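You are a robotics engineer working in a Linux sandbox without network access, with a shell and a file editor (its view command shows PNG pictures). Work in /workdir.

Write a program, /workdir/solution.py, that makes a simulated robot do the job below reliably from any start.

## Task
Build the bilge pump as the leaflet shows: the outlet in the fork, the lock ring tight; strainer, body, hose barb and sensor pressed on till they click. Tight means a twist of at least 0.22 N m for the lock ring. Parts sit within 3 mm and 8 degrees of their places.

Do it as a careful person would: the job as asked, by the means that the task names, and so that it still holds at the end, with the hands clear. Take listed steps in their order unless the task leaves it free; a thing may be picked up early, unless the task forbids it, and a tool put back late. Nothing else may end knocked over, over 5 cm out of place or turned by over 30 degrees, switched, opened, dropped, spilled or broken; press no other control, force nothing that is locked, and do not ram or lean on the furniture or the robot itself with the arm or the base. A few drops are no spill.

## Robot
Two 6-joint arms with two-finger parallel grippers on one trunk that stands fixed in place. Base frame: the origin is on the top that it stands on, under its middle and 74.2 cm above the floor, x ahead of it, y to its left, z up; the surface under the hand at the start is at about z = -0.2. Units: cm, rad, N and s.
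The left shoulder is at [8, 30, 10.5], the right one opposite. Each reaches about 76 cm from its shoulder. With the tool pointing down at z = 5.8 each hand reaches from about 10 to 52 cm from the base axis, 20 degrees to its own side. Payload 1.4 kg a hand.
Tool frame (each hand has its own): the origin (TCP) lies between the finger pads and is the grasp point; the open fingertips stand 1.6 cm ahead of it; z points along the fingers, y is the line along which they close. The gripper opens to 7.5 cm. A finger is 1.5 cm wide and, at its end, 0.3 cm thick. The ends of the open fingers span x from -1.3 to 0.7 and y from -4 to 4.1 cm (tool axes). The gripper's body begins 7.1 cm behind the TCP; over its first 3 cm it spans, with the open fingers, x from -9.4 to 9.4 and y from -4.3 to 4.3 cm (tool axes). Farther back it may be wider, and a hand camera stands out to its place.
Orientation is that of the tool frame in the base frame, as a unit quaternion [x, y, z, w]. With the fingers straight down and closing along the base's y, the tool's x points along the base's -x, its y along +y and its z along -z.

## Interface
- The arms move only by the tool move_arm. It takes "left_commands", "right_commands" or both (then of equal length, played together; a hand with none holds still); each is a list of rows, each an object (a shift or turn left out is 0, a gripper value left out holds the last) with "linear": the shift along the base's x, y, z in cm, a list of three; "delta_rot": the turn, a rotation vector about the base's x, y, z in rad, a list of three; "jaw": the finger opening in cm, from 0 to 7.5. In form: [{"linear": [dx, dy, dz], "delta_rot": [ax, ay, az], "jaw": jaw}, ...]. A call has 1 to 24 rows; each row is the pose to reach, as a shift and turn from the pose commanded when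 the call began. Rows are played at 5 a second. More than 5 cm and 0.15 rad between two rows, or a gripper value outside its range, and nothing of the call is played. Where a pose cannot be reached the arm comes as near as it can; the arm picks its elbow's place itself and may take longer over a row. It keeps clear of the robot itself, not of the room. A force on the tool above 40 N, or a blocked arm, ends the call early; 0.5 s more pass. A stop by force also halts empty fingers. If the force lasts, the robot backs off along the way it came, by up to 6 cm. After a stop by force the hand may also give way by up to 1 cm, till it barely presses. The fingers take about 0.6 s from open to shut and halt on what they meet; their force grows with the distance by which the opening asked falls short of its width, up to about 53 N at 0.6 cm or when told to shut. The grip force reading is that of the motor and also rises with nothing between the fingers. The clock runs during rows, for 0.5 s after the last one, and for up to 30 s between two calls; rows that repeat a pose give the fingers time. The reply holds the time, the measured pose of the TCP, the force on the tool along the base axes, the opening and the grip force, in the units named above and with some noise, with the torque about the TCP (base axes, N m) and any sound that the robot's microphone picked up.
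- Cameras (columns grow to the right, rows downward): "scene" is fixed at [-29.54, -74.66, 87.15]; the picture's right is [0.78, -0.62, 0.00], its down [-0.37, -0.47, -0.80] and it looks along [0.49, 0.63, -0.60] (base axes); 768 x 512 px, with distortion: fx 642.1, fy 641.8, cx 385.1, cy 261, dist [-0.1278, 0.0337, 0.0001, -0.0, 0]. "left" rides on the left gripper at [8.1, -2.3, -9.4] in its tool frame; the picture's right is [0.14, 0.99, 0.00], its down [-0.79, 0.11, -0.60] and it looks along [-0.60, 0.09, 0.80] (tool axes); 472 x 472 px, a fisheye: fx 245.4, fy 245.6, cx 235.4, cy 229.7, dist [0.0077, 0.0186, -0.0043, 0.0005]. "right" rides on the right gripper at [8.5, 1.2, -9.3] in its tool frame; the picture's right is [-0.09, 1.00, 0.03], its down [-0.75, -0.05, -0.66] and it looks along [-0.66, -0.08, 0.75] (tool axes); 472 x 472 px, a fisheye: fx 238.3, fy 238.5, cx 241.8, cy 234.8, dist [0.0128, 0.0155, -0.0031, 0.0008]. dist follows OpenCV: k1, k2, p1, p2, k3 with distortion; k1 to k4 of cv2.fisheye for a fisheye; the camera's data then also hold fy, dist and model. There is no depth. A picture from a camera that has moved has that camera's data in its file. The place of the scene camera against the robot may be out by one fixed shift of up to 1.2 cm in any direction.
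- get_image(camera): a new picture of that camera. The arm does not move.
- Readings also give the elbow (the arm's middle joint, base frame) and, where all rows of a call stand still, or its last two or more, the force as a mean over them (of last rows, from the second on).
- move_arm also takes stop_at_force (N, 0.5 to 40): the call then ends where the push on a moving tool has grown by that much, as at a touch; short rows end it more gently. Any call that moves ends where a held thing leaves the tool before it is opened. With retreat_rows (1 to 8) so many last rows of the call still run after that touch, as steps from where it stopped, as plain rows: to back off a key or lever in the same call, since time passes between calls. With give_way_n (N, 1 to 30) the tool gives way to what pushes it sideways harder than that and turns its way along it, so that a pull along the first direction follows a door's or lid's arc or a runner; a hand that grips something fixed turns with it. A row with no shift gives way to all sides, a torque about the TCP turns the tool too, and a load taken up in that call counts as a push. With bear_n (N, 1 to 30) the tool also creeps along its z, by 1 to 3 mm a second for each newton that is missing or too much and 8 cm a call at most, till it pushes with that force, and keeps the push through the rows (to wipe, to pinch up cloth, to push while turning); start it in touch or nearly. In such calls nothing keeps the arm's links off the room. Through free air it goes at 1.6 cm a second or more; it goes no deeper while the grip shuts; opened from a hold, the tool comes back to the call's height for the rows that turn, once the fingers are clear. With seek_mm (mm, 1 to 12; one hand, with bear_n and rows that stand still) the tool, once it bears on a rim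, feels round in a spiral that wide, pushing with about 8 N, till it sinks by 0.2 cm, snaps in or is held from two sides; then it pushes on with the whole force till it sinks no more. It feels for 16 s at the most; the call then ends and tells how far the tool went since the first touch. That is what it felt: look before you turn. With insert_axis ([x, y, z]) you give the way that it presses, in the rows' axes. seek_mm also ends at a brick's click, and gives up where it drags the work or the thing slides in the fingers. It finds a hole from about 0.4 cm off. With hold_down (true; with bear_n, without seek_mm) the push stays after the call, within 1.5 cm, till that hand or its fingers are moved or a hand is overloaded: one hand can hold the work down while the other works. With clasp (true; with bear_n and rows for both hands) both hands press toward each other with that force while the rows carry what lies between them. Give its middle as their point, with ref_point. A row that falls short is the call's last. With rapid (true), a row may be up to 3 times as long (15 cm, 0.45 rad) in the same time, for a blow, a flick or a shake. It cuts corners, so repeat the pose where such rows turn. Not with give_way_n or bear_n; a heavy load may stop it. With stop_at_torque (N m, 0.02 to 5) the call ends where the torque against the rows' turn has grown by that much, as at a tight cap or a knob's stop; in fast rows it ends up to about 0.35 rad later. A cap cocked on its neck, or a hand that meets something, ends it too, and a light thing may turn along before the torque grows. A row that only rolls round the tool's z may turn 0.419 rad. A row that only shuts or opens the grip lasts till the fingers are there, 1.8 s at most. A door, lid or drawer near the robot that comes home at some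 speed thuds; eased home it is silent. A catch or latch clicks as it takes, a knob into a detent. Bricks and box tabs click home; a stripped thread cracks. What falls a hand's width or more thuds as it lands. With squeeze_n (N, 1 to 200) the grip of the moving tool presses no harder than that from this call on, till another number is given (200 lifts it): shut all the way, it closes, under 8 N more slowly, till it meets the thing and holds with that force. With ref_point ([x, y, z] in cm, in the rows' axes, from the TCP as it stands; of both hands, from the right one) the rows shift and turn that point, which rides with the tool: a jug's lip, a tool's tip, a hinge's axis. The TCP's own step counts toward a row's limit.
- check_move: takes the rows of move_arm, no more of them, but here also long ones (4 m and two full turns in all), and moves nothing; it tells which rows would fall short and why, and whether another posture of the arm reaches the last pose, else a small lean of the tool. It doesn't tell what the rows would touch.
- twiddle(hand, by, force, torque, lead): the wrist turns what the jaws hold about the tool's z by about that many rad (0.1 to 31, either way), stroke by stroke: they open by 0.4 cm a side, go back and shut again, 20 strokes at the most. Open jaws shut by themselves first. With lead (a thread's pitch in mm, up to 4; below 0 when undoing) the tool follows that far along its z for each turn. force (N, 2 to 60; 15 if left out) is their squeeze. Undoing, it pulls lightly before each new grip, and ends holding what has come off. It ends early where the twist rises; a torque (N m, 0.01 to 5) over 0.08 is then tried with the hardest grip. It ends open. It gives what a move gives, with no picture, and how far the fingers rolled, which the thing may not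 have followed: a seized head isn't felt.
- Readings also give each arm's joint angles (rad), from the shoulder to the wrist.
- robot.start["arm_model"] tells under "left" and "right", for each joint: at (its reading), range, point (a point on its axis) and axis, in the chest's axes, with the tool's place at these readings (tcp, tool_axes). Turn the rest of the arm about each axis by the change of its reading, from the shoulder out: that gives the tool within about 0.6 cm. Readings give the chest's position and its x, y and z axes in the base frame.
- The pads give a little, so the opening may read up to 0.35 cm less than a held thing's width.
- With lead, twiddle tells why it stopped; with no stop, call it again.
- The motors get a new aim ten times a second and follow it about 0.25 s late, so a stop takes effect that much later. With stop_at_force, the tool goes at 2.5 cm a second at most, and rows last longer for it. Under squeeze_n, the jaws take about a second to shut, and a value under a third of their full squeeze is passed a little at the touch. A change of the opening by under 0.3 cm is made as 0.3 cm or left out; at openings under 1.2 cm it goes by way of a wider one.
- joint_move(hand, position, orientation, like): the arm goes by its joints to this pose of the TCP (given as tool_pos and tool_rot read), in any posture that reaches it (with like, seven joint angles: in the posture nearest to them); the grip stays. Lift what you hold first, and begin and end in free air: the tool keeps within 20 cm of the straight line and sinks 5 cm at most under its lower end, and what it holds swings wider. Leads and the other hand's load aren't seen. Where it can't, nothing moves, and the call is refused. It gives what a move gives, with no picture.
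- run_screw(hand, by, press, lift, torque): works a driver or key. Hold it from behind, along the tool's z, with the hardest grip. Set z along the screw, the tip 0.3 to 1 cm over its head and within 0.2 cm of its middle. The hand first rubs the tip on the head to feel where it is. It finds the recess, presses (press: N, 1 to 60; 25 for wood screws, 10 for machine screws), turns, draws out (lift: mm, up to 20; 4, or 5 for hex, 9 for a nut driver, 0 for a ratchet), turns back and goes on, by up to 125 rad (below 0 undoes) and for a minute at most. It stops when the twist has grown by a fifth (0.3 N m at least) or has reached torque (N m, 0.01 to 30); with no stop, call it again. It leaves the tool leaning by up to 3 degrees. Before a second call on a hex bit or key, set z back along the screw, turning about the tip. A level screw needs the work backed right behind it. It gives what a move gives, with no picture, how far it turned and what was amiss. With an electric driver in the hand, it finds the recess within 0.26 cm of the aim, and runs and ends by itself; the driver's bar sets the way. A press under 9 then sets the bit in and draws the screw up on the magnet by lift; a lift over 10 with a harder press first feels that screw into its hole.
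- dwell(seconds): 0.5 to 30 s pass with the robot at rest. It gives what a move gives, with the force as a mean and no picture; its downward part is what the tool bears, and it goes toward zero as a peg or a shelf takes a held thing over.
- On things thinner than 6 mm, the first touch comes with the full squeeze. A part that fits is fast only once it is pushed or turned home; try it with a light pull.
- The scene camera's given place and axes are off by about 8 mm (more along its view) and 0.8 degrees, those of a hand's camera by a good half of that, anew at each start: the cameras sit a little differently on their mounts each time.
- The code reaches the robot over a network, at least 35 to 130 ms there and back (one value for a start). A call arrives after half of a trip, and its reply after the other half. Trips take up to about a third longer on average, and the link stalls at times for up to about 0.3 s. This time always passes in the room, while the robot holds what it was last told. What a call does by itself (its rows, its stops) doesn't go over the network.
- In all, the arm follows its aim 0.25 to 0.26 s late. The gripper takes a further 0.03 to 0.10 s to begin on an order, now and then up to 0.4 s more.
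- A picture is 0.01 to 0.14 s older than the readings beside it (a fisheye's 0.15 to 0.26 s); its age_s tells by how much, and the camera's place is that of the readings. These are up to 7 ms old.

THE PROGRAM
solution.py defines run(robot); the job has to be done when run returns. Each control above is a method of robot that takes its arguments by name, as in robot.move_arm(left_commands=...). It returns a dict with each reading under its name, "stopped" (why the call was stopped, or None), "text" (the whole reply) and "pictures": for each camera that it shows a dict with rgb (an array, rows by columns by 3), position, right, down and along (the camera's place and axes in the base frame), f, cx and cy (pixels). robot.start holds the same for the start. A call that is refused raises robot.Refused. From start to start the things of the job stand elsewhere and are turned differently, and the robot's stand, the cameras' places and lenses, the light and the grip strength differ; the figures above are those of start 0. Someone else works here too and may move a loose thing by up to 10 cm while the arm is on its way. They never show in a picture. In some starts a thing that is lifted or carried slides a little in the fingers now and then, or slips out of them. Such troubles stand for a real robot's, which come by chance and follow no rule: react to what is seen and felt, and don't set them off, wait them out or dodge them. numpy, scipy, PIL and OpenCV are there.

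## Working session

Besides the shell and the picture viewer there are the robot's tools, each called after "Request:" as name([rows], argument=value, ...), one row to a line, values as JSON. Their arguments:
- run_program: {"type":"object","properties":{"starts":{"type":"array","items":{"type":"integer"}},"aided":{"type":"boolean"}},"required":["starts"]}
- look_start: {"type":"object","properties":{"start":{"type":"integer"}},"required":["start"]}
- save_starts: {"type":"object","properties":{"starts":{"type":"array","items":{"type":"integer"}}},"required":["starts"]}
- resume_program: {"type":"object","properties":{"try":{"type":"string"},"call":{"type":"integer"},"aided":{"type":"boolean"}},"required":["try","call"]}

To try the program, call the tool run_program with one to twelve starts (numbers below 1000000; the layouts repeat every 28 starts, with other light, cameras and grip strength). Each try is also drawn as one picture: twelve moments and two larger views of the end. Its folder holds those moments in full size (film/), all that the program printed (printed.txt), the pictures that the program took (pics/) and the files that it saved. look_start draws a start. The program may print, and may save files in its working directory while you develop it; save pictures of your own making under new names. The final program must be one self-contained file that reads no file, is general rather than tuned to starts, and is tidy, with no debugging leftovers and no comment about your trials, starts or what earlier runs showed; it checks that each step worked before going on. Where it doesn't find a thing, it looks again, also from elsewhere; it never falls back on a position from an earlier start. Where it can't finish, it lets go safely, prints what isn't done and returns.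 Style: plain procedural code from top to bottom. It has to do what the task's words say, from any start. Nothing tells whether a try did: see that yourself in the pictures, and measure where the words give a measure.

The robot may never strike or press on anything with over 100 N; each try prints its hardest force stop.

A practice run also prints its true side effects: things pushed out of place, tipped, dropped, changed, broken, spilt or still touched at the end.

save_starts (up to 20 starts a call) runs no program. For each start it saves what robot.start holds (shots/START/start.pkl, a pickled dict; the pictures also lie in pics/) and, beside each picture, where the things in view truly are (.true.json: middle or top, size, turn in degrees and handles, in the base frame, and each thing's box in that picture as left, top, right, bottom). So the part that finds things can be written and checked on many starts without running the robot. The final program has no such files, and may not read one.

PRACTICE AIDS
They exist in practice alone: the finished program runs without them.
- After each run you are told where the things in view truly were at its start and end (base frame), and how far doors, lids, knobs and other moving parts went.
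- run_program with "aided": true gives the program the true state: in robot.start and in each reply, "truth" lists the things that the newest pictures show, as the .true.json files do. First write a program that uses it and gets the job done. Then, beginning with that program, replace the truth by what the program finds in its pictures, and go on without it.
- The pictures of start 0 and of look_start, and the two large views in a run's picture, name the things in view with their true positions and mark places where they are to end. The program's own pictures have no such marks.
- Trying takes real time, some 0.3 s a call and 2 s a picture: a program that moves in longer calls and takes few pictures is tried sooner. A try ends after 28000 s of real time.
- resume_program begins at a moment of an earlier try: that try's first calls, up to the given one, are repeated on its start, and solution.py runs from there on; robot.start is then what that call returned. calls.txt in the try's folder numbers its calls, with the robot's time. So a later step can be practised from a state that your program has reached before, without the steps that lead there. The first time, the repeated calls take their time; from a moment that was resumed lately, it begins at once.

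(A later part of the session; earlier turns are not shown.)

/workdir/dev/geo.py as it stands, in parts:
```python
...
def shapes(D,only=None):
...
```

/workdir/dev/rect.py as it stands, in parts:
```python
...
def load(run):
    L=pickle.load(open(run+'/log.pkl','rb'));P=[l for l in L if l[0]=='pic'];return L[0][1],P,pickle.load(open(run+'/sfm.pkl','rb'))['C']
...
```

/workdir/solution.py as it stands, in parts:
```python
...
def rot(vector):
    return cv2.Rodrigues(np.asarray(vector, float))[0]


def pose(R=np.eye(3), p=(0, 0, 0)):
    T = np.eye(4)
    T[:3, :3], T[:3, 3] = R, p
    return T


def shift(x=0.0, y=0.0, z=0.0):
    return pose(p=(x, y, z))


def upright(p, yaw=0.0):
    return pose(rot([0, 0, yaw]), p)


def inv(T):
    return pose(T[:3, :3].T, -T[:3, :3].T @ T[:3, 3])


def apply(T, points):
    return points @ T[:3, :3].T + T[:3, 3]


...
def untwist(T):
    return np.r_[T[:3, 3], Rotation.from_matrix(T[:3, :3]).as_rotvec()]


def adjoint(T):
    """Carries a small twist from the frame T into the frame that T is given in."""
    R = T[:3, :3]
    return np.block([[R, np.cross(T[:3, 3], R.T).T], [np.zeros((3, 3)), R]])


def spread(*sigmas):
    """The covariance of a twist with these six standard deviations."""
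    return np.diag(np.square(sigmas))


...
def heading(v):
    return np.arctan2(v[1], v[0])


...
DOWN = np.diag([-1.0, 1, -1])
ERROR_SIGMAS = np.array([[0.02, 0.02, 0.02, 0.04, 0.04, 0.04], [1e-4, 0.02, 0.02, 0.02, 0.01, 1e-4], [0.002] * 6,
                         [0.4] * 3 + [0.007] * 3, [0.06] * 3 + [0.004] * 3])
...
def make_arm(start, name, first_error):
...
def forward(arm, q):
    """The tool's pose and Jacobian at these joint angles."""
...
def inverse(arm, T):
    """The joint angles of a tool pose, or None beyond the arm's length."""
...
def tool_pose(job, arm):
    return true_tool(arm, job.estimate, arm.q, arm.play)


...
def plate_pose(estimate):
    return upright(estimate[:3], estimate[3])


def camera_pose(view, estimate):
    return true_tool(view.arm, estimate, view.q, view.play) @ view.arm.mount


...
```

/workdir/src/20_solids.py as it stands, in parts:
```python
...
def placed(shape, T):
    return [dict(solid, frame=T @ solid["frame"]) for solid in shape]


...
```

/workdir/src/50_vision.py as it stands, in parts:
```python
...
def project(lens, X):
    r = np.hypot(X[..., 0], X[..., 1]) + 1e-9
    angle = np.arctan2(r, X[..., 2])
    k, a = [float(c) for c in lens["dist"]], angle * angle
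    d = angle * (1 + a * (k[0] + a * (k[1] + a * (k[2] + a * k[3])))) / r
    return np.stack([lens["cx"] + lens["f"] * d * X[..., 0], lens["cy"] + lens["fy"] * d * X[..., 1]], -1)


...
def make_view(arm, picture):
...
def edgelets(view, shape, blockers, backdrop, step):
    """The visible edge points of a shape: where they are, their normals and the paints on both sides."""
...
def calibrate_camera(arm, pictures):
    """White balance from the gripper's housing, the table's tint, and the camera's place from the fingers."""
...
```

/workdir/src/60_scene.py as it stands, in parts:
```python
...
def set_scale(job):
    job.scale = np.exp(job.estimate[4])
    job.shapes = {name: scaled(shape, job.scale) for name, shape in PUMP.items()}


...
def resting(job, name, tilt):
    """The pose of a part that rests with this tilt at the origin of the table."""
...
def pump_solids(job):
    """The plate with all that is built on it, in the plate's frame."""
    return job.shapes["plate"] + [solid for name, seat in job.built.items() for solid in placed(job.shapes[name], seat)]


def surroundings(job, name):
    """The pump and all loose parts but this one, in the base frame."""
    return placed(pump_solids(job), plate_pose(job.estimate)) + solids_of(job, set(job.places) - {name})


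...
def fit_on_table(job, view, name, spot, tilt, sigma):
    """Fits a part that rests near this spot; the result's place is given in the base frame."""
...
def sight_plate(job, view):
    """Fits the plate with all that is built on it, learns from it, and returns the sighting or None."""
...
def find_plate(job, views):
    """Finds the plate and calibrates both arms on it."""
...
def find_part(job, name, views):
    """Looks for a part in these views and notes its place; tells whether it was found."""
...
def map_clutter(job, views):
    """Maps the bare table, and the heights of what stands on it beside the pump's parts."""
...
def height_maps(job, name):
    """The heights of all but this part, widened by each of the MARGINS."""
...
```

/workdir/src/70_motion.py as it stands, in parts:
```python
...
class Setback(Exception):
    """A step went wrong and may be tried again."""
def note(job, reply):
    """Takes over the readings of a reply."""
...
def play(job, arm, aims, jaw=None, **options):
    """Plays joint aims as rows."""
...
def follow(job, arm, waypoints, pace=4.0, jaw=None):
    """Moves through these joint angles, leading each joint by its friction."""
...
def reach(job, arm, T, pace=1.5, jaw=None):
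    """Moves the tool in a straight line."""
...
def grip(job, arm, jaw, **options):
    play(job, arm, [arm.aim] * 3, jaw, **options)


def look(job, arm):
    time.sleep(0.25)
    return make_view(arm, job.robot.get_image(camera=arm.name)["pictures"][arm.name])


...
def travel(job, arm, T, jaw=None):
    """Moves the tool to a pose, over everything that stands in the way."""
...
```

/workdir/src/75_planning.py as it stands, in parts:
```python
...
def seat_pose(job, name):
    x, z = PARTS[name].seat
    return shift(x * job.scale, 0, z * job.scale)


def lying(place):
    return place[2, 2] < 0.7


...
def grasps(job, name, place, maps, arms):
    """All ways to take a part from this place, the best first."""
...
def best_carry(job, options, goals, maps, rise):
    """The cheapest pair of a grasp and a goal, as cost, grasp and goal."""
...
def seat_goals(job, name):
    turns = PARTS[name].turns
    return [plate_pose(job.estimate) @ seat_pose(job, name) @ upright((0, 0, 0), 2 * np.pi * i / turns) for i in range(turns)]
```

```bash
cd /workdir && python3 -c "
import pickle
print(pickle.load(open('runs/010_start0/log.pkl','rb'))[0][1]['truth'][:2])"
cat > src/80_steps.py <<'E'
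# ---------------------------------------------------------------- the steps

# Poses for looking round, for the left arm: distance from its foot, bearing, height, lean and roll.
SURVEY = [(32, -0.35, 19, 0.35, -0.35), (32, -0.84, 19, 0.35, 0), (24, -0.96, 16, 0.14, 0.7), (19, -1.13, 16, 0.05, -0.44),
          (15, -0.35, 15.5, 0.03, 0), (18, 0.75, 16, 0.05, 0.17), (28, 0.4, 18, 0.3, 0), (28, 0, 17, 0.17, -1.05)]
REST = (20, 0.25, 17, 0.12, 0)


def survey_joints(arm, distance, bearing, height, lean, roll):
    T = upright(arm.points[0] * [1, 1, 0], bearing * arm.side) @ pose(rot([0, -lean, 0]), (distance, 0, height))
    return inverse(arm, T @ pose(rot([0, 0, roll * arm.side]) @ DOWN))


def look_round(job, arm):
    pictures = []
    for stop in SURVEY:
        follow(job, arm, [survey_joints(arm, *stop)], jaw=7.5)
        time.sleep(0.25)
        pictures.append((job.robot.get_image(camera=arm.name)["pictures"][arm.name], arm.play))
    follow(job, arm, [arm.rest])
    if arm.wood is None:
        found = calibrate_camera(arm, [picture for picture, _ in pictures])
        debug("mount", arm.name, found.edges, untwist(inv(arm.given_mount) @ arm.mount))
    views = [make_view(arm, picture) for picture, _ in pictures]
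    for view, (_, slack) in zip(views, pictures):
        view.play = slack
    return views


def survey(job):
    views = [view for arm in job.arms for view in look_round(job, arm)]
    if not find_plate(job, views):
        raise Setback("the plate isn't to be seen")
    for name in ("cartridge", "sensor", "strainer", "body", "lock ring", "seal ring", "insert", "impeller", "hose barb"):
        find_part(job, name, views)
    map_clutter(job, views)


def sight_part(job, arm, name):
    view, place = look(job, arm), job.places[name]
    sight_plate(job, view)
    tilt = 1.75 if lying(place) else 0
    spot = np.r_[(place @ inv(resting(job, name, tilt)))[:2, 3], job.estimate[2]]
    found = fit_on_table(job, view, name, spot, tilt, 0.5)
    debug_fit("part " + name, view, [(job.shapes[name], found)], found.place[:3, 3] - place[:3, 3], found.place[2, 3] - job.estimate[2])
    if found.score > 0.15 and found.edges > 0.45:
        job.places[name] = found.place
    elif not find_part(job, name, [view]):
        raise Setback("the " + name + " is gone")
    return found


def nearest_turn(name, T, like):
    """Of the equal poses of a symmetric part, the one nearest to another pose."""
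    angle = heading((T[:3, :3].T @ like[:3, :3])[:, 0])
    step = {1: 2 * np.pi, 2: np.pi}.get(PARTS[name].turns)
    return T @ upright((0, 0, 0), angle if step is None else step * round(angle / step))


def settle(job, arm, T, point, tolerance, tries=5):
    """Brings a point of the tool to where it would be at the pose T."""
    for _ in range(tries):
        reach(job, arm, T)
        error = apply(tool_pose(job, arm), point) - apply(T, point)
        debug("   settle", error)
        if np.linalg.norm(error * [1, 1, 0.4]) < tolerance:
            break


def pick(job, name, grasp):
    arm = grasp.arm
    travel(job, arm, shift(z=4.5) @ job.places[name] @ grasp.hold, 7.5)
    for height in (2.2, 0):
        planned = job.places[name]
        sight_part(job, arm, name)
        place = job.places[name] = nearest_turn(name, job.places[name], planned)
        if np.linalg.norm(untwist(inv(planned) @ place) * [1, 1, 1, 5, 5, 5]) > 2:
            raise Setback("the " + name + " has moved")
        T, pinch = place @ grasp.hold, apply(inv(grasp.hold), grasp.pinch)
        if height:
            reach(job, arm, shift(z=4) @ T)
            reach(job, arm, shift(z=height) @ T, jaw=grasp.jaw)
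        else:
            reach(job, arm, shift(z=1.5) @ T)
            settle(job, arm, T, pinch, 0.1, 3)
    grip(job, arm, 0, squeeze_n=3 if name == "seal ring" else 200)
    debug("gripped", name, arm.jaw, grasp.width, job.reply[arm.name + "_gripper_force"])
    held = inv(tool_pose(job, arm)) @ place
    arm.held = SimpleNamespace(name=name, pose=shift(y=-apply(held, grasp.pinch)[1]) @ held, pinch=pinch, jaw=arm.jaw)
    del job.places[name]
    reach(job, arm, shift(z=4) @ T)
    sight_held(job, arm, look(job, arm))


def sight_held(job, arm, view):
    held = arm.held
    A = adjoint(inv(held.pose) @ shift(*held.pinch))
    cov = A @ spread(0.25, 0.08, 0.25, 0.02, 0.04, 0.02) @ A.T
    scenery = placed(surroundings(job, held.name), inv(camera_pose(view, job.estimate)))
    found = fit(view, job.shapes[held.name], [inv(arm.mount) @ held.pose], cov, view.hand, scenery)
    debug_fit("held " + held.name, view, [(job.shapes[held.name], found)], untwist(inv(held.pose) @ arm.mount @ found.pose), arm.jaw)
    if found.edges < 0.35 or arm.jaw < held.jaw - 0.6:
        raise Setback("the " + held.name + " slipped out")
    held.pose = arm.mount @ found.pose
    view.hand = view.hand + placed(job.shapes[held.name], found.pose)


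def aim_at_seat(job, arm):
    """The tool pose that puts the held part in its seat, from one picture of both."""
    view, name = look(job, arm), arm.held.name
    sight_held(job, arm, view)
    found = sight_plate(job, view)
    plate = camera_pose(view, job.estimate) @ found.pose if found else plate_pose(job.estimate)
    debug_fit("plate", view, [(pump_solids(job), found)], untwist(inv(plate_pose(job.estimate)) @ plate), job.scale)
    now = tool_pose(job, arm) @ arm.held.pose
    debug("   offset", (now - plate @ seat_pose(job, name))[:3, 3], debug_truth(job, view, name))
    return nearest_turn(name, plate @ seat_pose(job, name), now) @ inv(arm.held.pose)


def lower(job, arm, T, start):
    """Lowers the held part towards the pose T until it is held up; returns how far above T it is."""
    point = arm.held.pose[:3, 3]
    for height in np.arange(start, -1.0, -0.25):
        reach(job, arm, shift(z=height) @ T)
        error = apply(tool_pose(job, arm), point) - apply(T, point)
        debug("   lower %.2f" % height, error, job.reply[arm.name + "_wrist_force"])
        if error[2] - height > 0.45:
            break
    return error[2]


def pushing(arm, q, point, force):
    """The aim at which this point of the tool, held at the joint angles q, pushes with this force."""
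    T, J = forward(arm, q)
    return q + DROOP + J.T @ np.r_[force, np.cross(T[:3, :3] @ point, force)] / STIFFNESS


def press(job, arm, T, point):
    for force in (8, 14, 20, 26, 32):
        play(job, arm, [pushing(arm, arm.q, point, [0, 0, -force])] * 2)
        debug("   press", force, apply(tool_pose(job, arm), point) - apply(T, point), job.reply[arm.name + "_wrist_force"])
        if "click" in job.reply["text"]:
            break
    play(job, arm, [arm.q])


def install(job, name, grasp, goal):
    arm, entry = grasp.arm, PARTS[name].entry
    travel(job, arm, shift(z=entry + 1.2) @ goal @ inv(arm.held.pose))
    for height in (entry + 0.4, entry + 0.25):
        T = aim_at_seat(job, arm)
        settle(job, arm, shift(z=height) @ T, arm.held.pose[:3, 3], 0.05)
    lower(job, arm, T, entry)
    if PARTS[name].clicks:
        press(job, arm, T, arm.held.pose[:3, 3])
    play(job, arm, [arm.q])
    aim_at_seat(job, arm)
    grip(job, arm, grasp.jaw - 0.5, squeeze_n=200)
    arm.held = None
    reach(job, arm, shift(z=3) @ T)
    grip(job, arm, 7.5)
    view = look(job, arm)
    plate = sight_plate(job, view)
    scenery = placed(pump_solids(job), plate.pose)
    found = fit(view, job.shapes[name], [plate.pose @ seat_pose(job, name)], spread(0.2, 0.2, 0.3, 0.05, 0.05, 0.01), view.hand + scenery, scenery)
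    debug_fit("seated " + name, view, [(job.shapes[name], found)], untwist(inv(plate.pose @ seat_pose(job, name)) @ found.pose), debug_truth(job, view, name))
    job.built[name] = seat_pose(job, name)


def do_step(job, name):
    maps = height_maps(job, name)
    options = grasps(job, name, job.places[name], maps, job.arms)
    cost, grasp, goal = best_carry(job, options, seat_goals(job, name), maps, PARTS[name].entry + 1.2)
    debug("=====", name, grasp.arm.name, cost)
    pick(job, name, grasp)
    install(job, name, grasp, goal)


def run(robot):
    arms = [make_arm(robot.start, name, 5 + i * ERROR_SIGMAS.size) for i, name in enumerate(("left", "right"))]
    for arm in arms:
        arm.rest = survey_joints(arm, *REST)
    sigmas = np.r_[5, 5, 0.8, 0.3, 0.04, ERROR_SIGMAS.ravel(), ERROR_SIGMAS.ravel()]
    job = SimpleNamespace(robot=robot, arms=arms, places={}, built={}, estimate=np.zeros(len(sigmas)), cov=np.diag(sigmas ** 2))
    job.estimate[2] = -0.4
    set_scale(job)
    debug_resume(job)
    if not job.places:
        survey(job)
    for name in PARTS:
        for _ in range(3):
            if name not in job.built:
                debug_checkpoint(job, name)
                try:
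                    do_step(job, name)
                except Setback as setback:
                    print(name, setback)
                    if any(arm.held for arm in job.arms):
                        return
E
cat > dev/debug.py <<'E'
import pickle,os
np.set_printoptions(suppress=True,linewidth=200,precision=3,legacy='1.25');cv2.setNumThreads(1)
DBG=SimpleNamespace(n=0,calls=0,t=0,log=open('log.txt','w',buffering=1),truth={})
def debug(*a):
    if a[0]!='find' or DBG.t>60:print('%.0f'%DBG.t,*[round(x,3) if isinstance(x,float) else x for x in a],file=DBG.log)
def debug_reply(job,r):
    DBG.t=r['time_s'];x=[(k,r[k]) for k in r if not any(w in k for w in('allow','mean force','truth','_tool_','wrist_force','_torque','gripper_','joint angles','elbow','chest','time_s','text','pictures')) and r[k] is not None]
    if x:debug('   >>',x)
def debug_fit(tag,view,items,*a):
    im=cv2.resize(view.lens['rgb'][...,::-1],None,fx=2,fy=2,interpolation=cv2.INTER_CUBIC);DBG.n+=1
    for shape,f in items:
        if f is None:debug('#%d'%DBG.n,tag,'NONE');continue
        e=edgelets(view,placed(shape,f.pose),view.hand,[],4*PIXEL*np.linalg.norm(f.pose[:3,3]))
        for x,y in (project(view.lens,e.points)+.5)*2-.5:cv2.circle(im,(int(x*8),int(y*8)),7,(255,0,255),-1,cv2.LINE_AA,3)
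        debug('#%d'%DBG.n,tag,'c%.2f e%.2f n%d'%(f.colour,f.edges,f.count),*a)
    cv2.putText(im:=im[::-1,::-1].copy(),'%d %s'%(DBG.n,tag),(200,330),0,.9,(0,255,255),2);cv2.imwrite('f%03d.jpg'%DBG.n,im)
def debug_truth(job,view,name):
    t=[t for n,t in DBG.truth.items() if name in n]
    return t and ('TRUE',t[0]['centre'],t[0]['foot_top_z'],t[0].get('yaw'),t[0].get('tilt'))
class Counting:
    def __init__(s,r):s.r=r;s.start=r.start;s.Refused=r.Refused
    def __getattr__(s,k):
        def f(**kw):
            DBG.calls+=1;r=getattr(s.r,k)(**kw);DBG.truth.update({t['name']:t for t in r.get('truth') or []});return r
        return f
def debug_resume(job):
    job.robot=Counting(job.robot)
    if job.robot.start.get('resumed'):
        d,DBG.calls=pickle.load(open(open('/workdir/dev/resume.txt').read().strip(),'rb'));vars(job).update(d);set_scale(job)
def debug_checkpoint(job,name):
    note(job,job.robot.dwell(seconds=.5))
    pickle.dump(({k:v for k,v in vars(job).items() if k!='robot'},DBG.calls),open('ck%d.pkl'%DBG.calls,'wb'));debug('CHECKPOINT',DBG.calls,name,'cpu %.0f'%time.process_time())
_run=run
def run(robot):
    if robot.start.get('time_s',1)>0:robot.start=dict(pickle.load(open('/workdir/shots/0/start.pkl','rb')),resumed=1)
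    _run(robot)
E
cat > dev/build.sh <<'E'
#!/bin/bash
# dev build: with debug hooks. final: ./dev/build.sh final
cd /workdir
if [ "$1" = final ]; then cat src/*.py | grep -v '^ *debug' > solution.py; else (echo "import os;os.environ['OMP_NUM_THREADS']=os.environ['OPENBLAS_NUM_THREADS']='1'"; cat src/*.py dev/debug.py) > solution.py; fi
python3 -m py_compile solution.py
E
chmod +x dev/build.sh; dev/build.sh
```

```text
[{'name': 'impeller', 'centre': [19.5, 14.2, 1.0], 'size': [3.3, 3.3, 2.5], 'yaw': 77.0, 'tilt': 0, 'foot_top_z': [-0.2, 2.3]}, {'name': 'seal ring', 'centre': [29.8, 26.7, 0.1], 'size': [5.0, 5.0, 0.6], 'yaw': 150.0, 'tilt': 0, 'foot_top_z': [-0.2, 0.4]}]
```

Request:
run_program(starts=[3,10], aided=true)

```text
start 3: the program ran to its end; ended at 182 s after 154 calls; force stops 0; side effects: bp seal is still touched; picture: runs/013_start3/film.png
truly, at the start (base frame, cm): impeller middle [43.8, 18.6, 1.0], turned 23.0 degrees; seal ring middle [18.3, 6.0, 0.1], turned -169.0 degrees; motor cartridge middle [22.6, -29.7, 2.9], turned 64.0 degrees; non-return insert middle [45.8, -5.8, 0.9], turned -128.0 degrees; strainer base middle [46.2, 3.9, 1.0], turned -89.0 degrees; pump body middle [35.2, 22.8, 2.7], turned -136.0 degrees; lock ring middle [19.4, 15.8, 0.7], turned -2.0 degrees; hose barb middle [31.2, -16.1, 1.2], turned 2.0 degrees; water level sensor middle [40.8, -20.1, 1.5], turned -63.0 degrees; red plug middle [33.2, -36.9, 0.6], turned -95.0 degrees; red lead middle [23.5, -44.9, 0.1]; red plug middle [34.1, -56.8, 0.6], turned -120.0 degrees; blue plug middle [27.3, -56.4, 0.5], turned -101.0 degrees; leaflet middle [66.3, -3.4, 12.4], turned -90.0 degrees
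truly, at the end (base frame, cm): seal ring middle [18.2, 6.0, 4.0], turned -168.0 degrees; motor cartridge middle [22.6, -29.7, 2.9], turned 64.0 degrees; non-return insert middle [45.8, -5.8, 0.9], turned -128.0 degrees; strainer base middle [33.9, 3.1, 1.6], turned -120.0 degrees; pump body middle [33.8, 0.9, 4.6], turned -93.0 degrees; lock ring middle [19.4, 15.8, 0.7], turned -2.0 degrees; hose barb middle [31.2, -16.1, 1.2], turned 2.0 degrees; water level sensor middle [40.8, -20.1, 1.5], turned -63.0 degrees; red plug middle [33.2, -36.9, 0.6], turned -95.0 degrees; red lead middle [23.5, -44.9, 0.1]; blue plug middle [27.3, -56.4, 0.5], turned -101.0 degrees; red plug middle [34.1, -56.8, 0.6], turned -120.0 degrees
seal ring the seal ring slipped out

start 10: the program ran to its end; ended at 198 s after 163 calls; force stops 0; side effects: bp seal is still touched; picture: runs/013_start10/film.png
truly, at the start (base frame, cm): impeller middle [13.8, 10.8, 1.1], turned -84.0 degrees; seal ring middle [48.1, 12.5, 0.1], turned -55.0 degrees; motor cartridge middle [16.9, -1.8, 2.9], turned 166.0 degrees; non-return insert middle [37.8, -7.8, 1.0], turned 103.0 degrees; strainer base middle [42.6, -13.5, 1.1], turned 90.0 degrees; pump body middle [37.1, 24.6, 2.7], turned -14.0 degrees; lock ring middle [27.2, 24.4, 0.8], turned -107.0 degrees; hose barb middle [37.0, -23.6, 1.2], turned 157.0 degrees; water level sensor middle [19.7, -15.0, 1.5], turned -60.0 degrees; red plug middle [38.0, -29.5, 0.6], turned -83.0 degrees; red plug middle [33.3, -41.7, 0.6], turned -126.0 degrees; red lead middle [25.5, -34.2, 0.1]; blue plug middle [34.5, -54.5, 0.6], turned -145.0 degrees; leaflet middle [64.3, 8.1, 13.5], turned -87.0 degrees
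truly, at the end (base frame, cm): seal ring middle [48.1, 12.5, 3.7], turned -54.0 degrees; motor cartridge middle [16.9, -1.8, 2.9], turned 166.0 degrees; non-return insert middle [37.8, -7.8, 1.0], turned 103.0 degrees; strainer base middle [31.1, 11.6, 1.6], turned 124.0 degrees; pump body middle [31.3, 9.5, 4.2], turned -87.0 degrees; lock ring middle [27.2, 24.4, 0.8], turned -107.0 degrees; hose barb middle [37.0, -23.6, 1.2], turned 157.0 degrees; water level sensor middle [19.7, -15.0, 1.5], turned -60.0 degrees; leaflet middle [64.3, 8.1, 13.5], turned -87.0 degrees; red lead middle [25.5, -34.2, 0.1]; red plug middle [33.3, -41.7, 0.6], turned -126.0 degrees; red plug middle [38.0, -29.5, 0.6], turned -83.0 degrees; blue plug middle [34.5, -54.5, 0.6], turned -145.0 degrees
seal ring the seal ring slipped out
```

```bash
cd /workdir && wc -l src/* dev/* && ls runs | tail -20
```

```text
     9 src/00_head.py
    60 src/10_geometry.py
   111 src/20_solids.py
    64 src/30_shapes.py
   129 src/40_kinematics.py
   194 src/50_vision.py
   194 src/60_scene.py
   141 src/70_motion.py
    85 src/75_planning.py
   199 src/80_steps.py
     5 dev/build.sh
    13 dev/cam.py
    36 dev/debug.py
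     0 dev/dims.json
    15 dev/ex1.py
    12 dev/ex2.py
    36 dev/ex3.py
    13 dev/ex4.py
    10 dev/ex5.py
    11 dev/ex6.py
    24 dev/ex7.py
    31 dev/ex_base.py
    12 dev/g1.py
    11 dev/g2.pkl
    38 dev/g2.py
    20 dev/g3.pkl
    57 dev/g3.py
    48 dev/g4.py
    30 dev/g5.py
    58 dev/geo.py
    31 dev/kin.py
    18 dev/lib.py
    12 dev/mont.py
   110 dev/mounts.pkl
    15 dev/plot.py
    16 dev/rect.py
    19 dev/scale.py
     1 dev/scales.pkl
    83 dev/sfm.py
    22 dev/t1.py
  1993 total
007_start3
008_start29
009_start29
010_start0
010_start1
010_start10
010_start11
010_start2
010_start3
010_start4
010_start5
010_start6
010_start7
010_start8
010_start9
011_start3
011_start4
012_start3
013_start10
013_start3
```

```bash
cd /workdir && cat src/00_head.py src/10_geometry.py src/20_solids.py src/30_shapes.py
```

```text
import itertools
import time
from types import SimpleNamespace

import cv2
import numpy as np
from scipy.spatial import ConvexHull
from scipy.spatial.transform import Rotation

# ---------------------------------------------------------------- poses

def rot(vector):
    return cv2.Rodrigues(np.asarray(vector, float))[0]


def pose(R=np.eye(3), p=(0, 0, 0)):
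    T = np.eye(4)
    T[:3, :3], T[:3, 3] = R, p
    return T


def shift(x=0.0, y=0.0, z=0.0):
    return pose(p=(x, y, z))


def upright(p, yaw=0.0):
    return pose(rot([0, 0, yaw]), p)


def inv(T):
    return pose(T[:3, :3].T, -T[:3, :3].T @ T[:3, 3])


def apply(T, points):
    return points @ T[:3, :3].T + T[:3, 3]


def twist(x):
    """The pose of a shift x[:3] and a rotation vector x[3:]."""
    return pose(rot(x[3:]), x[:3])


def untwist(T):
    return np.r_[T[:3, 3], Rotation.from_matrix(T[:3, :3]).as_rotvec()]


def adjoint(T):
    """Carries a small twist from the frame T into the frame that T is given in."""
    R = T[:3, :3]
    return np.block([[R, np.cross(T[:3, 3], R.T).T], [np.zeros((3, 3)), R]])


def spread(*sigmas):
    """The covariance of a twist with these six standard deviations."""
    return np.diag(np.square(sigmas))


def unit(v):
    return v / (np.linalg.norm(v, axis=-1, keepdims=True) + 1e-12)


def wrap(angle):
    return (angle + np.pi) % (2 * np.pi) - np.pi


def heading(v):
    return np.arctan2(v[1], v[0])


# ---------------------------------------------------------------- solids
# A shape is a list of solids: bodies of revolution and convex hulls, with painted faces.

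NONE, BLACK, WHITE, GREY, STEEL, BLUE, RED, GREEN, YELLOW, ORANGE = range(10)


def lathe(paint, profile, frame=np.eye(4)):
    """A body of revolution. The profile (radius, height[, paint]) runs anticlockwise."""
    a = np.array([p[:2] for p in profile], float)
    paints = np.array([p[2] if len(p) > 2 else paint for p in profile])
    middle = np.array([0, 0, (a[:, 1].min() + a[:, 1].max()) / 2])
    return dict(frame=frame, profile=a, paints=paints, middle=middle,
                radius=np.hypot(a[:, 0], a[:, 1] - middle[2]).max())


def hull(paint, points):
    points = np.array(points, float)
    faces = ConvexHull(points)
    edges = [sorted(set(faces.simplices[i]) & set(faces.simplices[j]))
             for i, others in enumerate(faces.neighbors) for j in others
             if i < j and faces.equations[i, :3] @ faces.equations[j, :3] < 0.97]
    middle = points.mean(0)
    return dict(frame=np.eye(4), planes=np.unique(faces.equations.round(7), axis=0), paint=paint,
                edges=points[sorted(edges)], middle=middle,
                radius=np.linalg.norm(points - middle, axis=1).max())


def block(paint, xs, ys, zs):
    return hull(paint, list(itertools.product(xs, ys, zs)))


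def placed(shape, T):
    return [dict(solid, frame=T @ solid["frame"]) for solid in shape]


def hit_lathe(solid, eye, rays):
    r0, z0 = solid["profile"].T
    dr, dz = (np.roll(solid["profile"], -1, 0) - solid["profile"]).T
    flat = np.abs(dz) < 1e-3
    slope = dr / np.where(flat, 1, dz)
    across, toward = (rays[:, :2] ** 2).sum(1)[:, None], (rays[:, :2] @ eye[:2])[:, None]
    up = rays[:, 2:] + 1e-12
    r_eye = r0 + slope * (eye[2] - z0)
    a, b, c = across - (slope * up) ** 2 + 1e-12, toward - r_eye * slope * up, eye[:2] @ eye[:2] - r_eye ** 2
    root = b * b - a * c
    t = np.where(flat, (z0 - eye[2]) / up, (-b - np.sign(dz) * np.sqrt(np.abs(root))) / a)
    r = np.sqrt(np.abs(across * t * t + 2 * toward * t + eye[:2] @ eye[:2]))
    along = np.where(flat, (r - r0) / (dr + 1e-12), (eye[2] + t * up - z0) / (dz + 1e-12))
    t = np.where((flat | (root > 0)) & (along >= 0) & (along <= 1) & (t > 0), t, np.inf)
    return t.min(1), solid["paints"][t.argmin(1)]


def hit_hull(solid, eye, rays):
    facing = rays @ solid["planes"][:, :3].T + 1e-12
    t = -(solid["planes"][:, :3] @ eye + solid["planes"][:, 3]) / facing
    enter, leave = np.where(facing < 0, t, 0).max(1), np.where(facing > 0, t, np.inf).min(1)
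    return np.where(enter < leave, enter, np.inf), np.full(len(rays), solid["paint"])


def cast(shape, eye, rays):
    """Distance to and paint of the first surface on each unit ray from the eye."""
    depth, paint = np.full(len(rays), np.inf), np.full(len(rays), NONE)
    for solid in shape:
        e, d = apply(inv(solid["frame"]), eye), rays @ solid["frame"][:3, :3]
        to = solid["middle"] - e
        near = np.flatnonzero(to @ to - (d @ to) ** 2 < solid["radius"] ** 2)
        if len(near):
            t, p = (hit_lathe if "profile" in solid else hit_hull)(solid, e, d[near])
            first = t < depth[near]
            depth[near[first]], paint[near[first]] = t[first], p[first]
    return depth, paint


def outline(solid, eye, step):
    """Points and tangents along the creases and the silhouette of a solid."""
    points, tangents, lines = [], [], list(solid.get("edges", []))
    if "profile" in solid:
        e = apply(inv(solid["frame"]), eye)
        start, end = solid["profile"], np.roll(solid["profile"], -1, 0)
        way = unit(end - start)
        crease = ((way * np.roll(way, 1, 0)).sum(1) < 0.6) | (solid["paints"] != np.roll(solid["paints"], 1))
        for i, ((r, z), (r1, z1)) in enumerate(zip(start, end)):
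            if r > 0:
                angle = np.linspace(0, 2 * np.pi, max(8, int(2 * np.pi * r / step)), endpoint=False)
                c, s = np.cos(angle), np.sin(angle)
                front = [w[1] * (e[0] * c + e[1] * s - r) - w[0] * (e[2] - z) > 0 for w in way[[i - 1, i]]]
                keep = crease[i] | (front[0] != front[1])
                points.append(np.c_[r * c, r * s, z + 0 * c][keep])
                tangents.append(np.c_[-s, c, 0 * c][keep])
            cosine = (r + way[i, 0] / (way[i, 1] + 1e-12) * (e[2] - z)) / (np.hypot(e[0], e[1]) + 1e-9)
            if r + r1 > 0 and abs(cosine) < 1:
                for angle in heading(e) + np.arccos(cosine) * np.array([-1, 1]):
                    c, s = np.cos(angle), np.sin(angle)
                    lines.append(np.array([[r * c, r * s, z], [r1 * c, r1 * s, z1]]))
    for a, b in lines:
        count = int(np.linalg.norm(np.cross(b - a, unit(a - apply(inv(solid["frame"]), eye)))) / step + 0.5)
        points.append(a + (np.arange(count)[:, None] + 0.5) / max(count, 1) * (b - a))
        tangents.append(np.tile(unit(b - a), (count, 1)))
    return apply(solid["frame"], np.vstack(points)), np.vstack(tangents) @ solid["frame"][:3, :3].T


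def scaled(shape, s):
    solids = []
    for solid in shape:
        grown = {key: solid[key] * s for key in ("profile", "edges", "middle", "radius") if key in solid}
        if "planes" in solid:
            grown["planes"] = solid["planes"] * [1, 1, 1, s]
        solids.append(dict(solid, frame=pose(solid["frame"][:3, :3], solid["frame"][:3, 3] * s), **grown))
    return solids


# ---------------------------------------------------------------- the pump and the gripper (cm)
# Each part has its origin in the middle of its underside. The plate's origin lies on the table
# under the boss, with x towards the cradle. The common scale of all these is measured.

OUTLET_X, CRADLE_X, PLATE_TOP = 5.61, 12.57, 0.55


def pump_shapes():
    sides = (-1, 1)
    fittings = [lathe(STEEL, [(0, 0), (1.14, 0), (1.14, 0.33), (0, 0.33)]),
                block(STEEL, (5.07, 6.25), (-1.31, 1.31), (0, 2.31))]
    for a in sides:
        fittings += [block(STEEL, (5.07, 6.25), (1.31 * a, 1.89 * a), (0, 3.4)),
                     block(BLACK, (CRADLE_X - 2.09, CRADLE_X + 2.09), (2.69 * a, 3.09 * a), (0, 0.81)),
                     block(BLACK, (CRADLE_X + 1.69 * a, CRADLE_X + 2.09 * a), (-3.09, 3.09), (0, 0.81))]
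    corner = [(1.59, 2.41, 0), (1.41, 2.59, 0), (1.59, 2.41, 3.42), (1.41, 2.59, 3.42), (1.41, 2.41, 3.6)]
    return {
        "plate": [block(STEEL, (-4.93, 16.03), (-4.78, 4.78), (0, PLATE_TOP))] + placed(fittings, shift(z=PLATE_TOP)),
        "strainer": [lathe(BLUE, [(0, 0), (3, 0), (3, 1.93), (2.65, 1.93), (2.65, 0.81), (0.19, 0.81, STEEL),
                                  (0.19, 2.3, STEEL), (0, 2.6)])],
        "impeller": [lathe(BLACK, [(0.23, 0), (1.7, 0), (1.7, 0.11), (0.67, 0.11), (0.67, 2.6), (0.23, 2.6)])],
        "body": [lathe(WHITE, [(1.92, 0), (2.607, 0), (2.607, 5.65), (2.15, 5.65), (2.15, 6), (1.92, 6)]),
                 lathe(WHITE, [(0, 1.85), (1.2, 1.85), (1.2, 4.84), (0.81, 4.84), (0.81, 3.4), (0, 3.4)],
                       shift(OUTLET_X)),
                 lathe(WHITE, [(0, 2.2), (0.9, 2.2), (0.9, 4.72), (0, 4.72)],
                       pose(rot([0, np.pi / 2, 0]), (0, 0, 2.63)))],
        "seal ring": [lathe(ORANGE, [(2.2, 0), (2.4, 0), (2.645, 0.2), (2.645, 0.4), (2.4, 0.6), (2.2, 0.6)])],
        "cartridge": [lathe(RED, [(0, 0, BLACK), (1.72, 0, BLACK), (1.72, 2), (2.6, 2), (2.6, 2.38), (1.963, 2.38),
                                  (1.963, 3.58, WHITE), (1.963, 4.6), (1.963, 5.93), (1.71, 6.4), (0, 6.4)])],
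        "lock ring": [lathe(BLACK, [(2.65, 0), (2.966, 0), (2.966, 1.99), (2.044, 1.99), (2.044, 1.7), (2.65, 1.7)])],
        "insert": [lathe(GREEN, [(0, 0), (0.675, 0), (0.675, 0.79), (1.15, 0.79), (1.15, 1.08), (0.584, 1.08),
                                 (0.584, 2), (0.26, 2.4), (0, 2.4)])],
        "hose barb": [lathe(GREY, [(1.23, 0), (1.594, 0), (1.594, 1.68), (1.005, 1.68), (1.005, 3.7), (0.94, 4.4),
                                   (0.68, 4.4), (0.68, 1.3), (1.23, 1.3)])],
        "sensor": [hull(YELLOW, [(a * x, b * y, z) for a in sides for b in sides for x, y, z in corner])]
                  + [lathe(BLACK, [(0, 3.4), (0.58, 3.61), (0, 3.61)], shift(y=1.2 * a)) for a in sides]}


def finger_shapes(side, jaw):
    """The two fingers in the tool frame."""
    shape = []
    for sign, root in ((side, -6.7), (-side, -5.97)):
        tip = [(0.77, 0, 1.6), (0.77, 0.27, 1.6), (-0.43, 0, 1.6), (-0.43, 0.15, 1.6)]
        waist = [(0.77, 0.08, -1.07), (0.77, 0.75, -1.07), (-2.76, 0.08, -1.07), (-2.76, 0.23, -1.07)]
        back = [(0.77, 2.51, -5.29), (-6.41, 0.37, -5)] + list(itertools.product((0.77, -6.41), (0.37, 2.51), [root]))
        shape += [hull(BLACK, [(x - 0.13, sign * (jaw / 2 + y), z - 0.1) for x, y, z in waist + end])
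                  for end in (tip, back)]
    return shape


def palm_shapes(side):
    return [block(BLACK, (-9, -1.6), (-6.5, 6.5), (-20, -6)), block(BLACK, (-9, 0.6), (-4 * side, 6.5 * side), (-20, -6))]


# How each thing looks from above: its paint, the inner and outer radius of its patch, the height
# of that patch, and into how many different headings it has to be turned to be recognised.
LOOKS = {"plate": (STEEL, 0, 7, 0.5, 12), "strainer": (BLUE, 0, 3, 1.2, 1), "impeller": (BLACK, 0, 1.6, 0.8, 1),
         "body": (WHITE, 0, 3.4, 3, 12), "seal ring": (ORANGE, 2, 2.8, 0.3, 1), "cartridge": (RED, 0, 2.5, 4.3, 1),
         "lock ring": (BLACK, 1.5, 3, 1.3, 1), "insert": (GREEN, 0, 1.1, 1.2, 1), "hose barb": (GREY, 0, 1.9, 1.4, 1),
         "sensor": (YELLOW, 0, 2.5, 2.4, 7)}
# The tilts in which a part can rest, where that isn't only upright.
RESTS = {"hose barb": [1.75, 0]}
```

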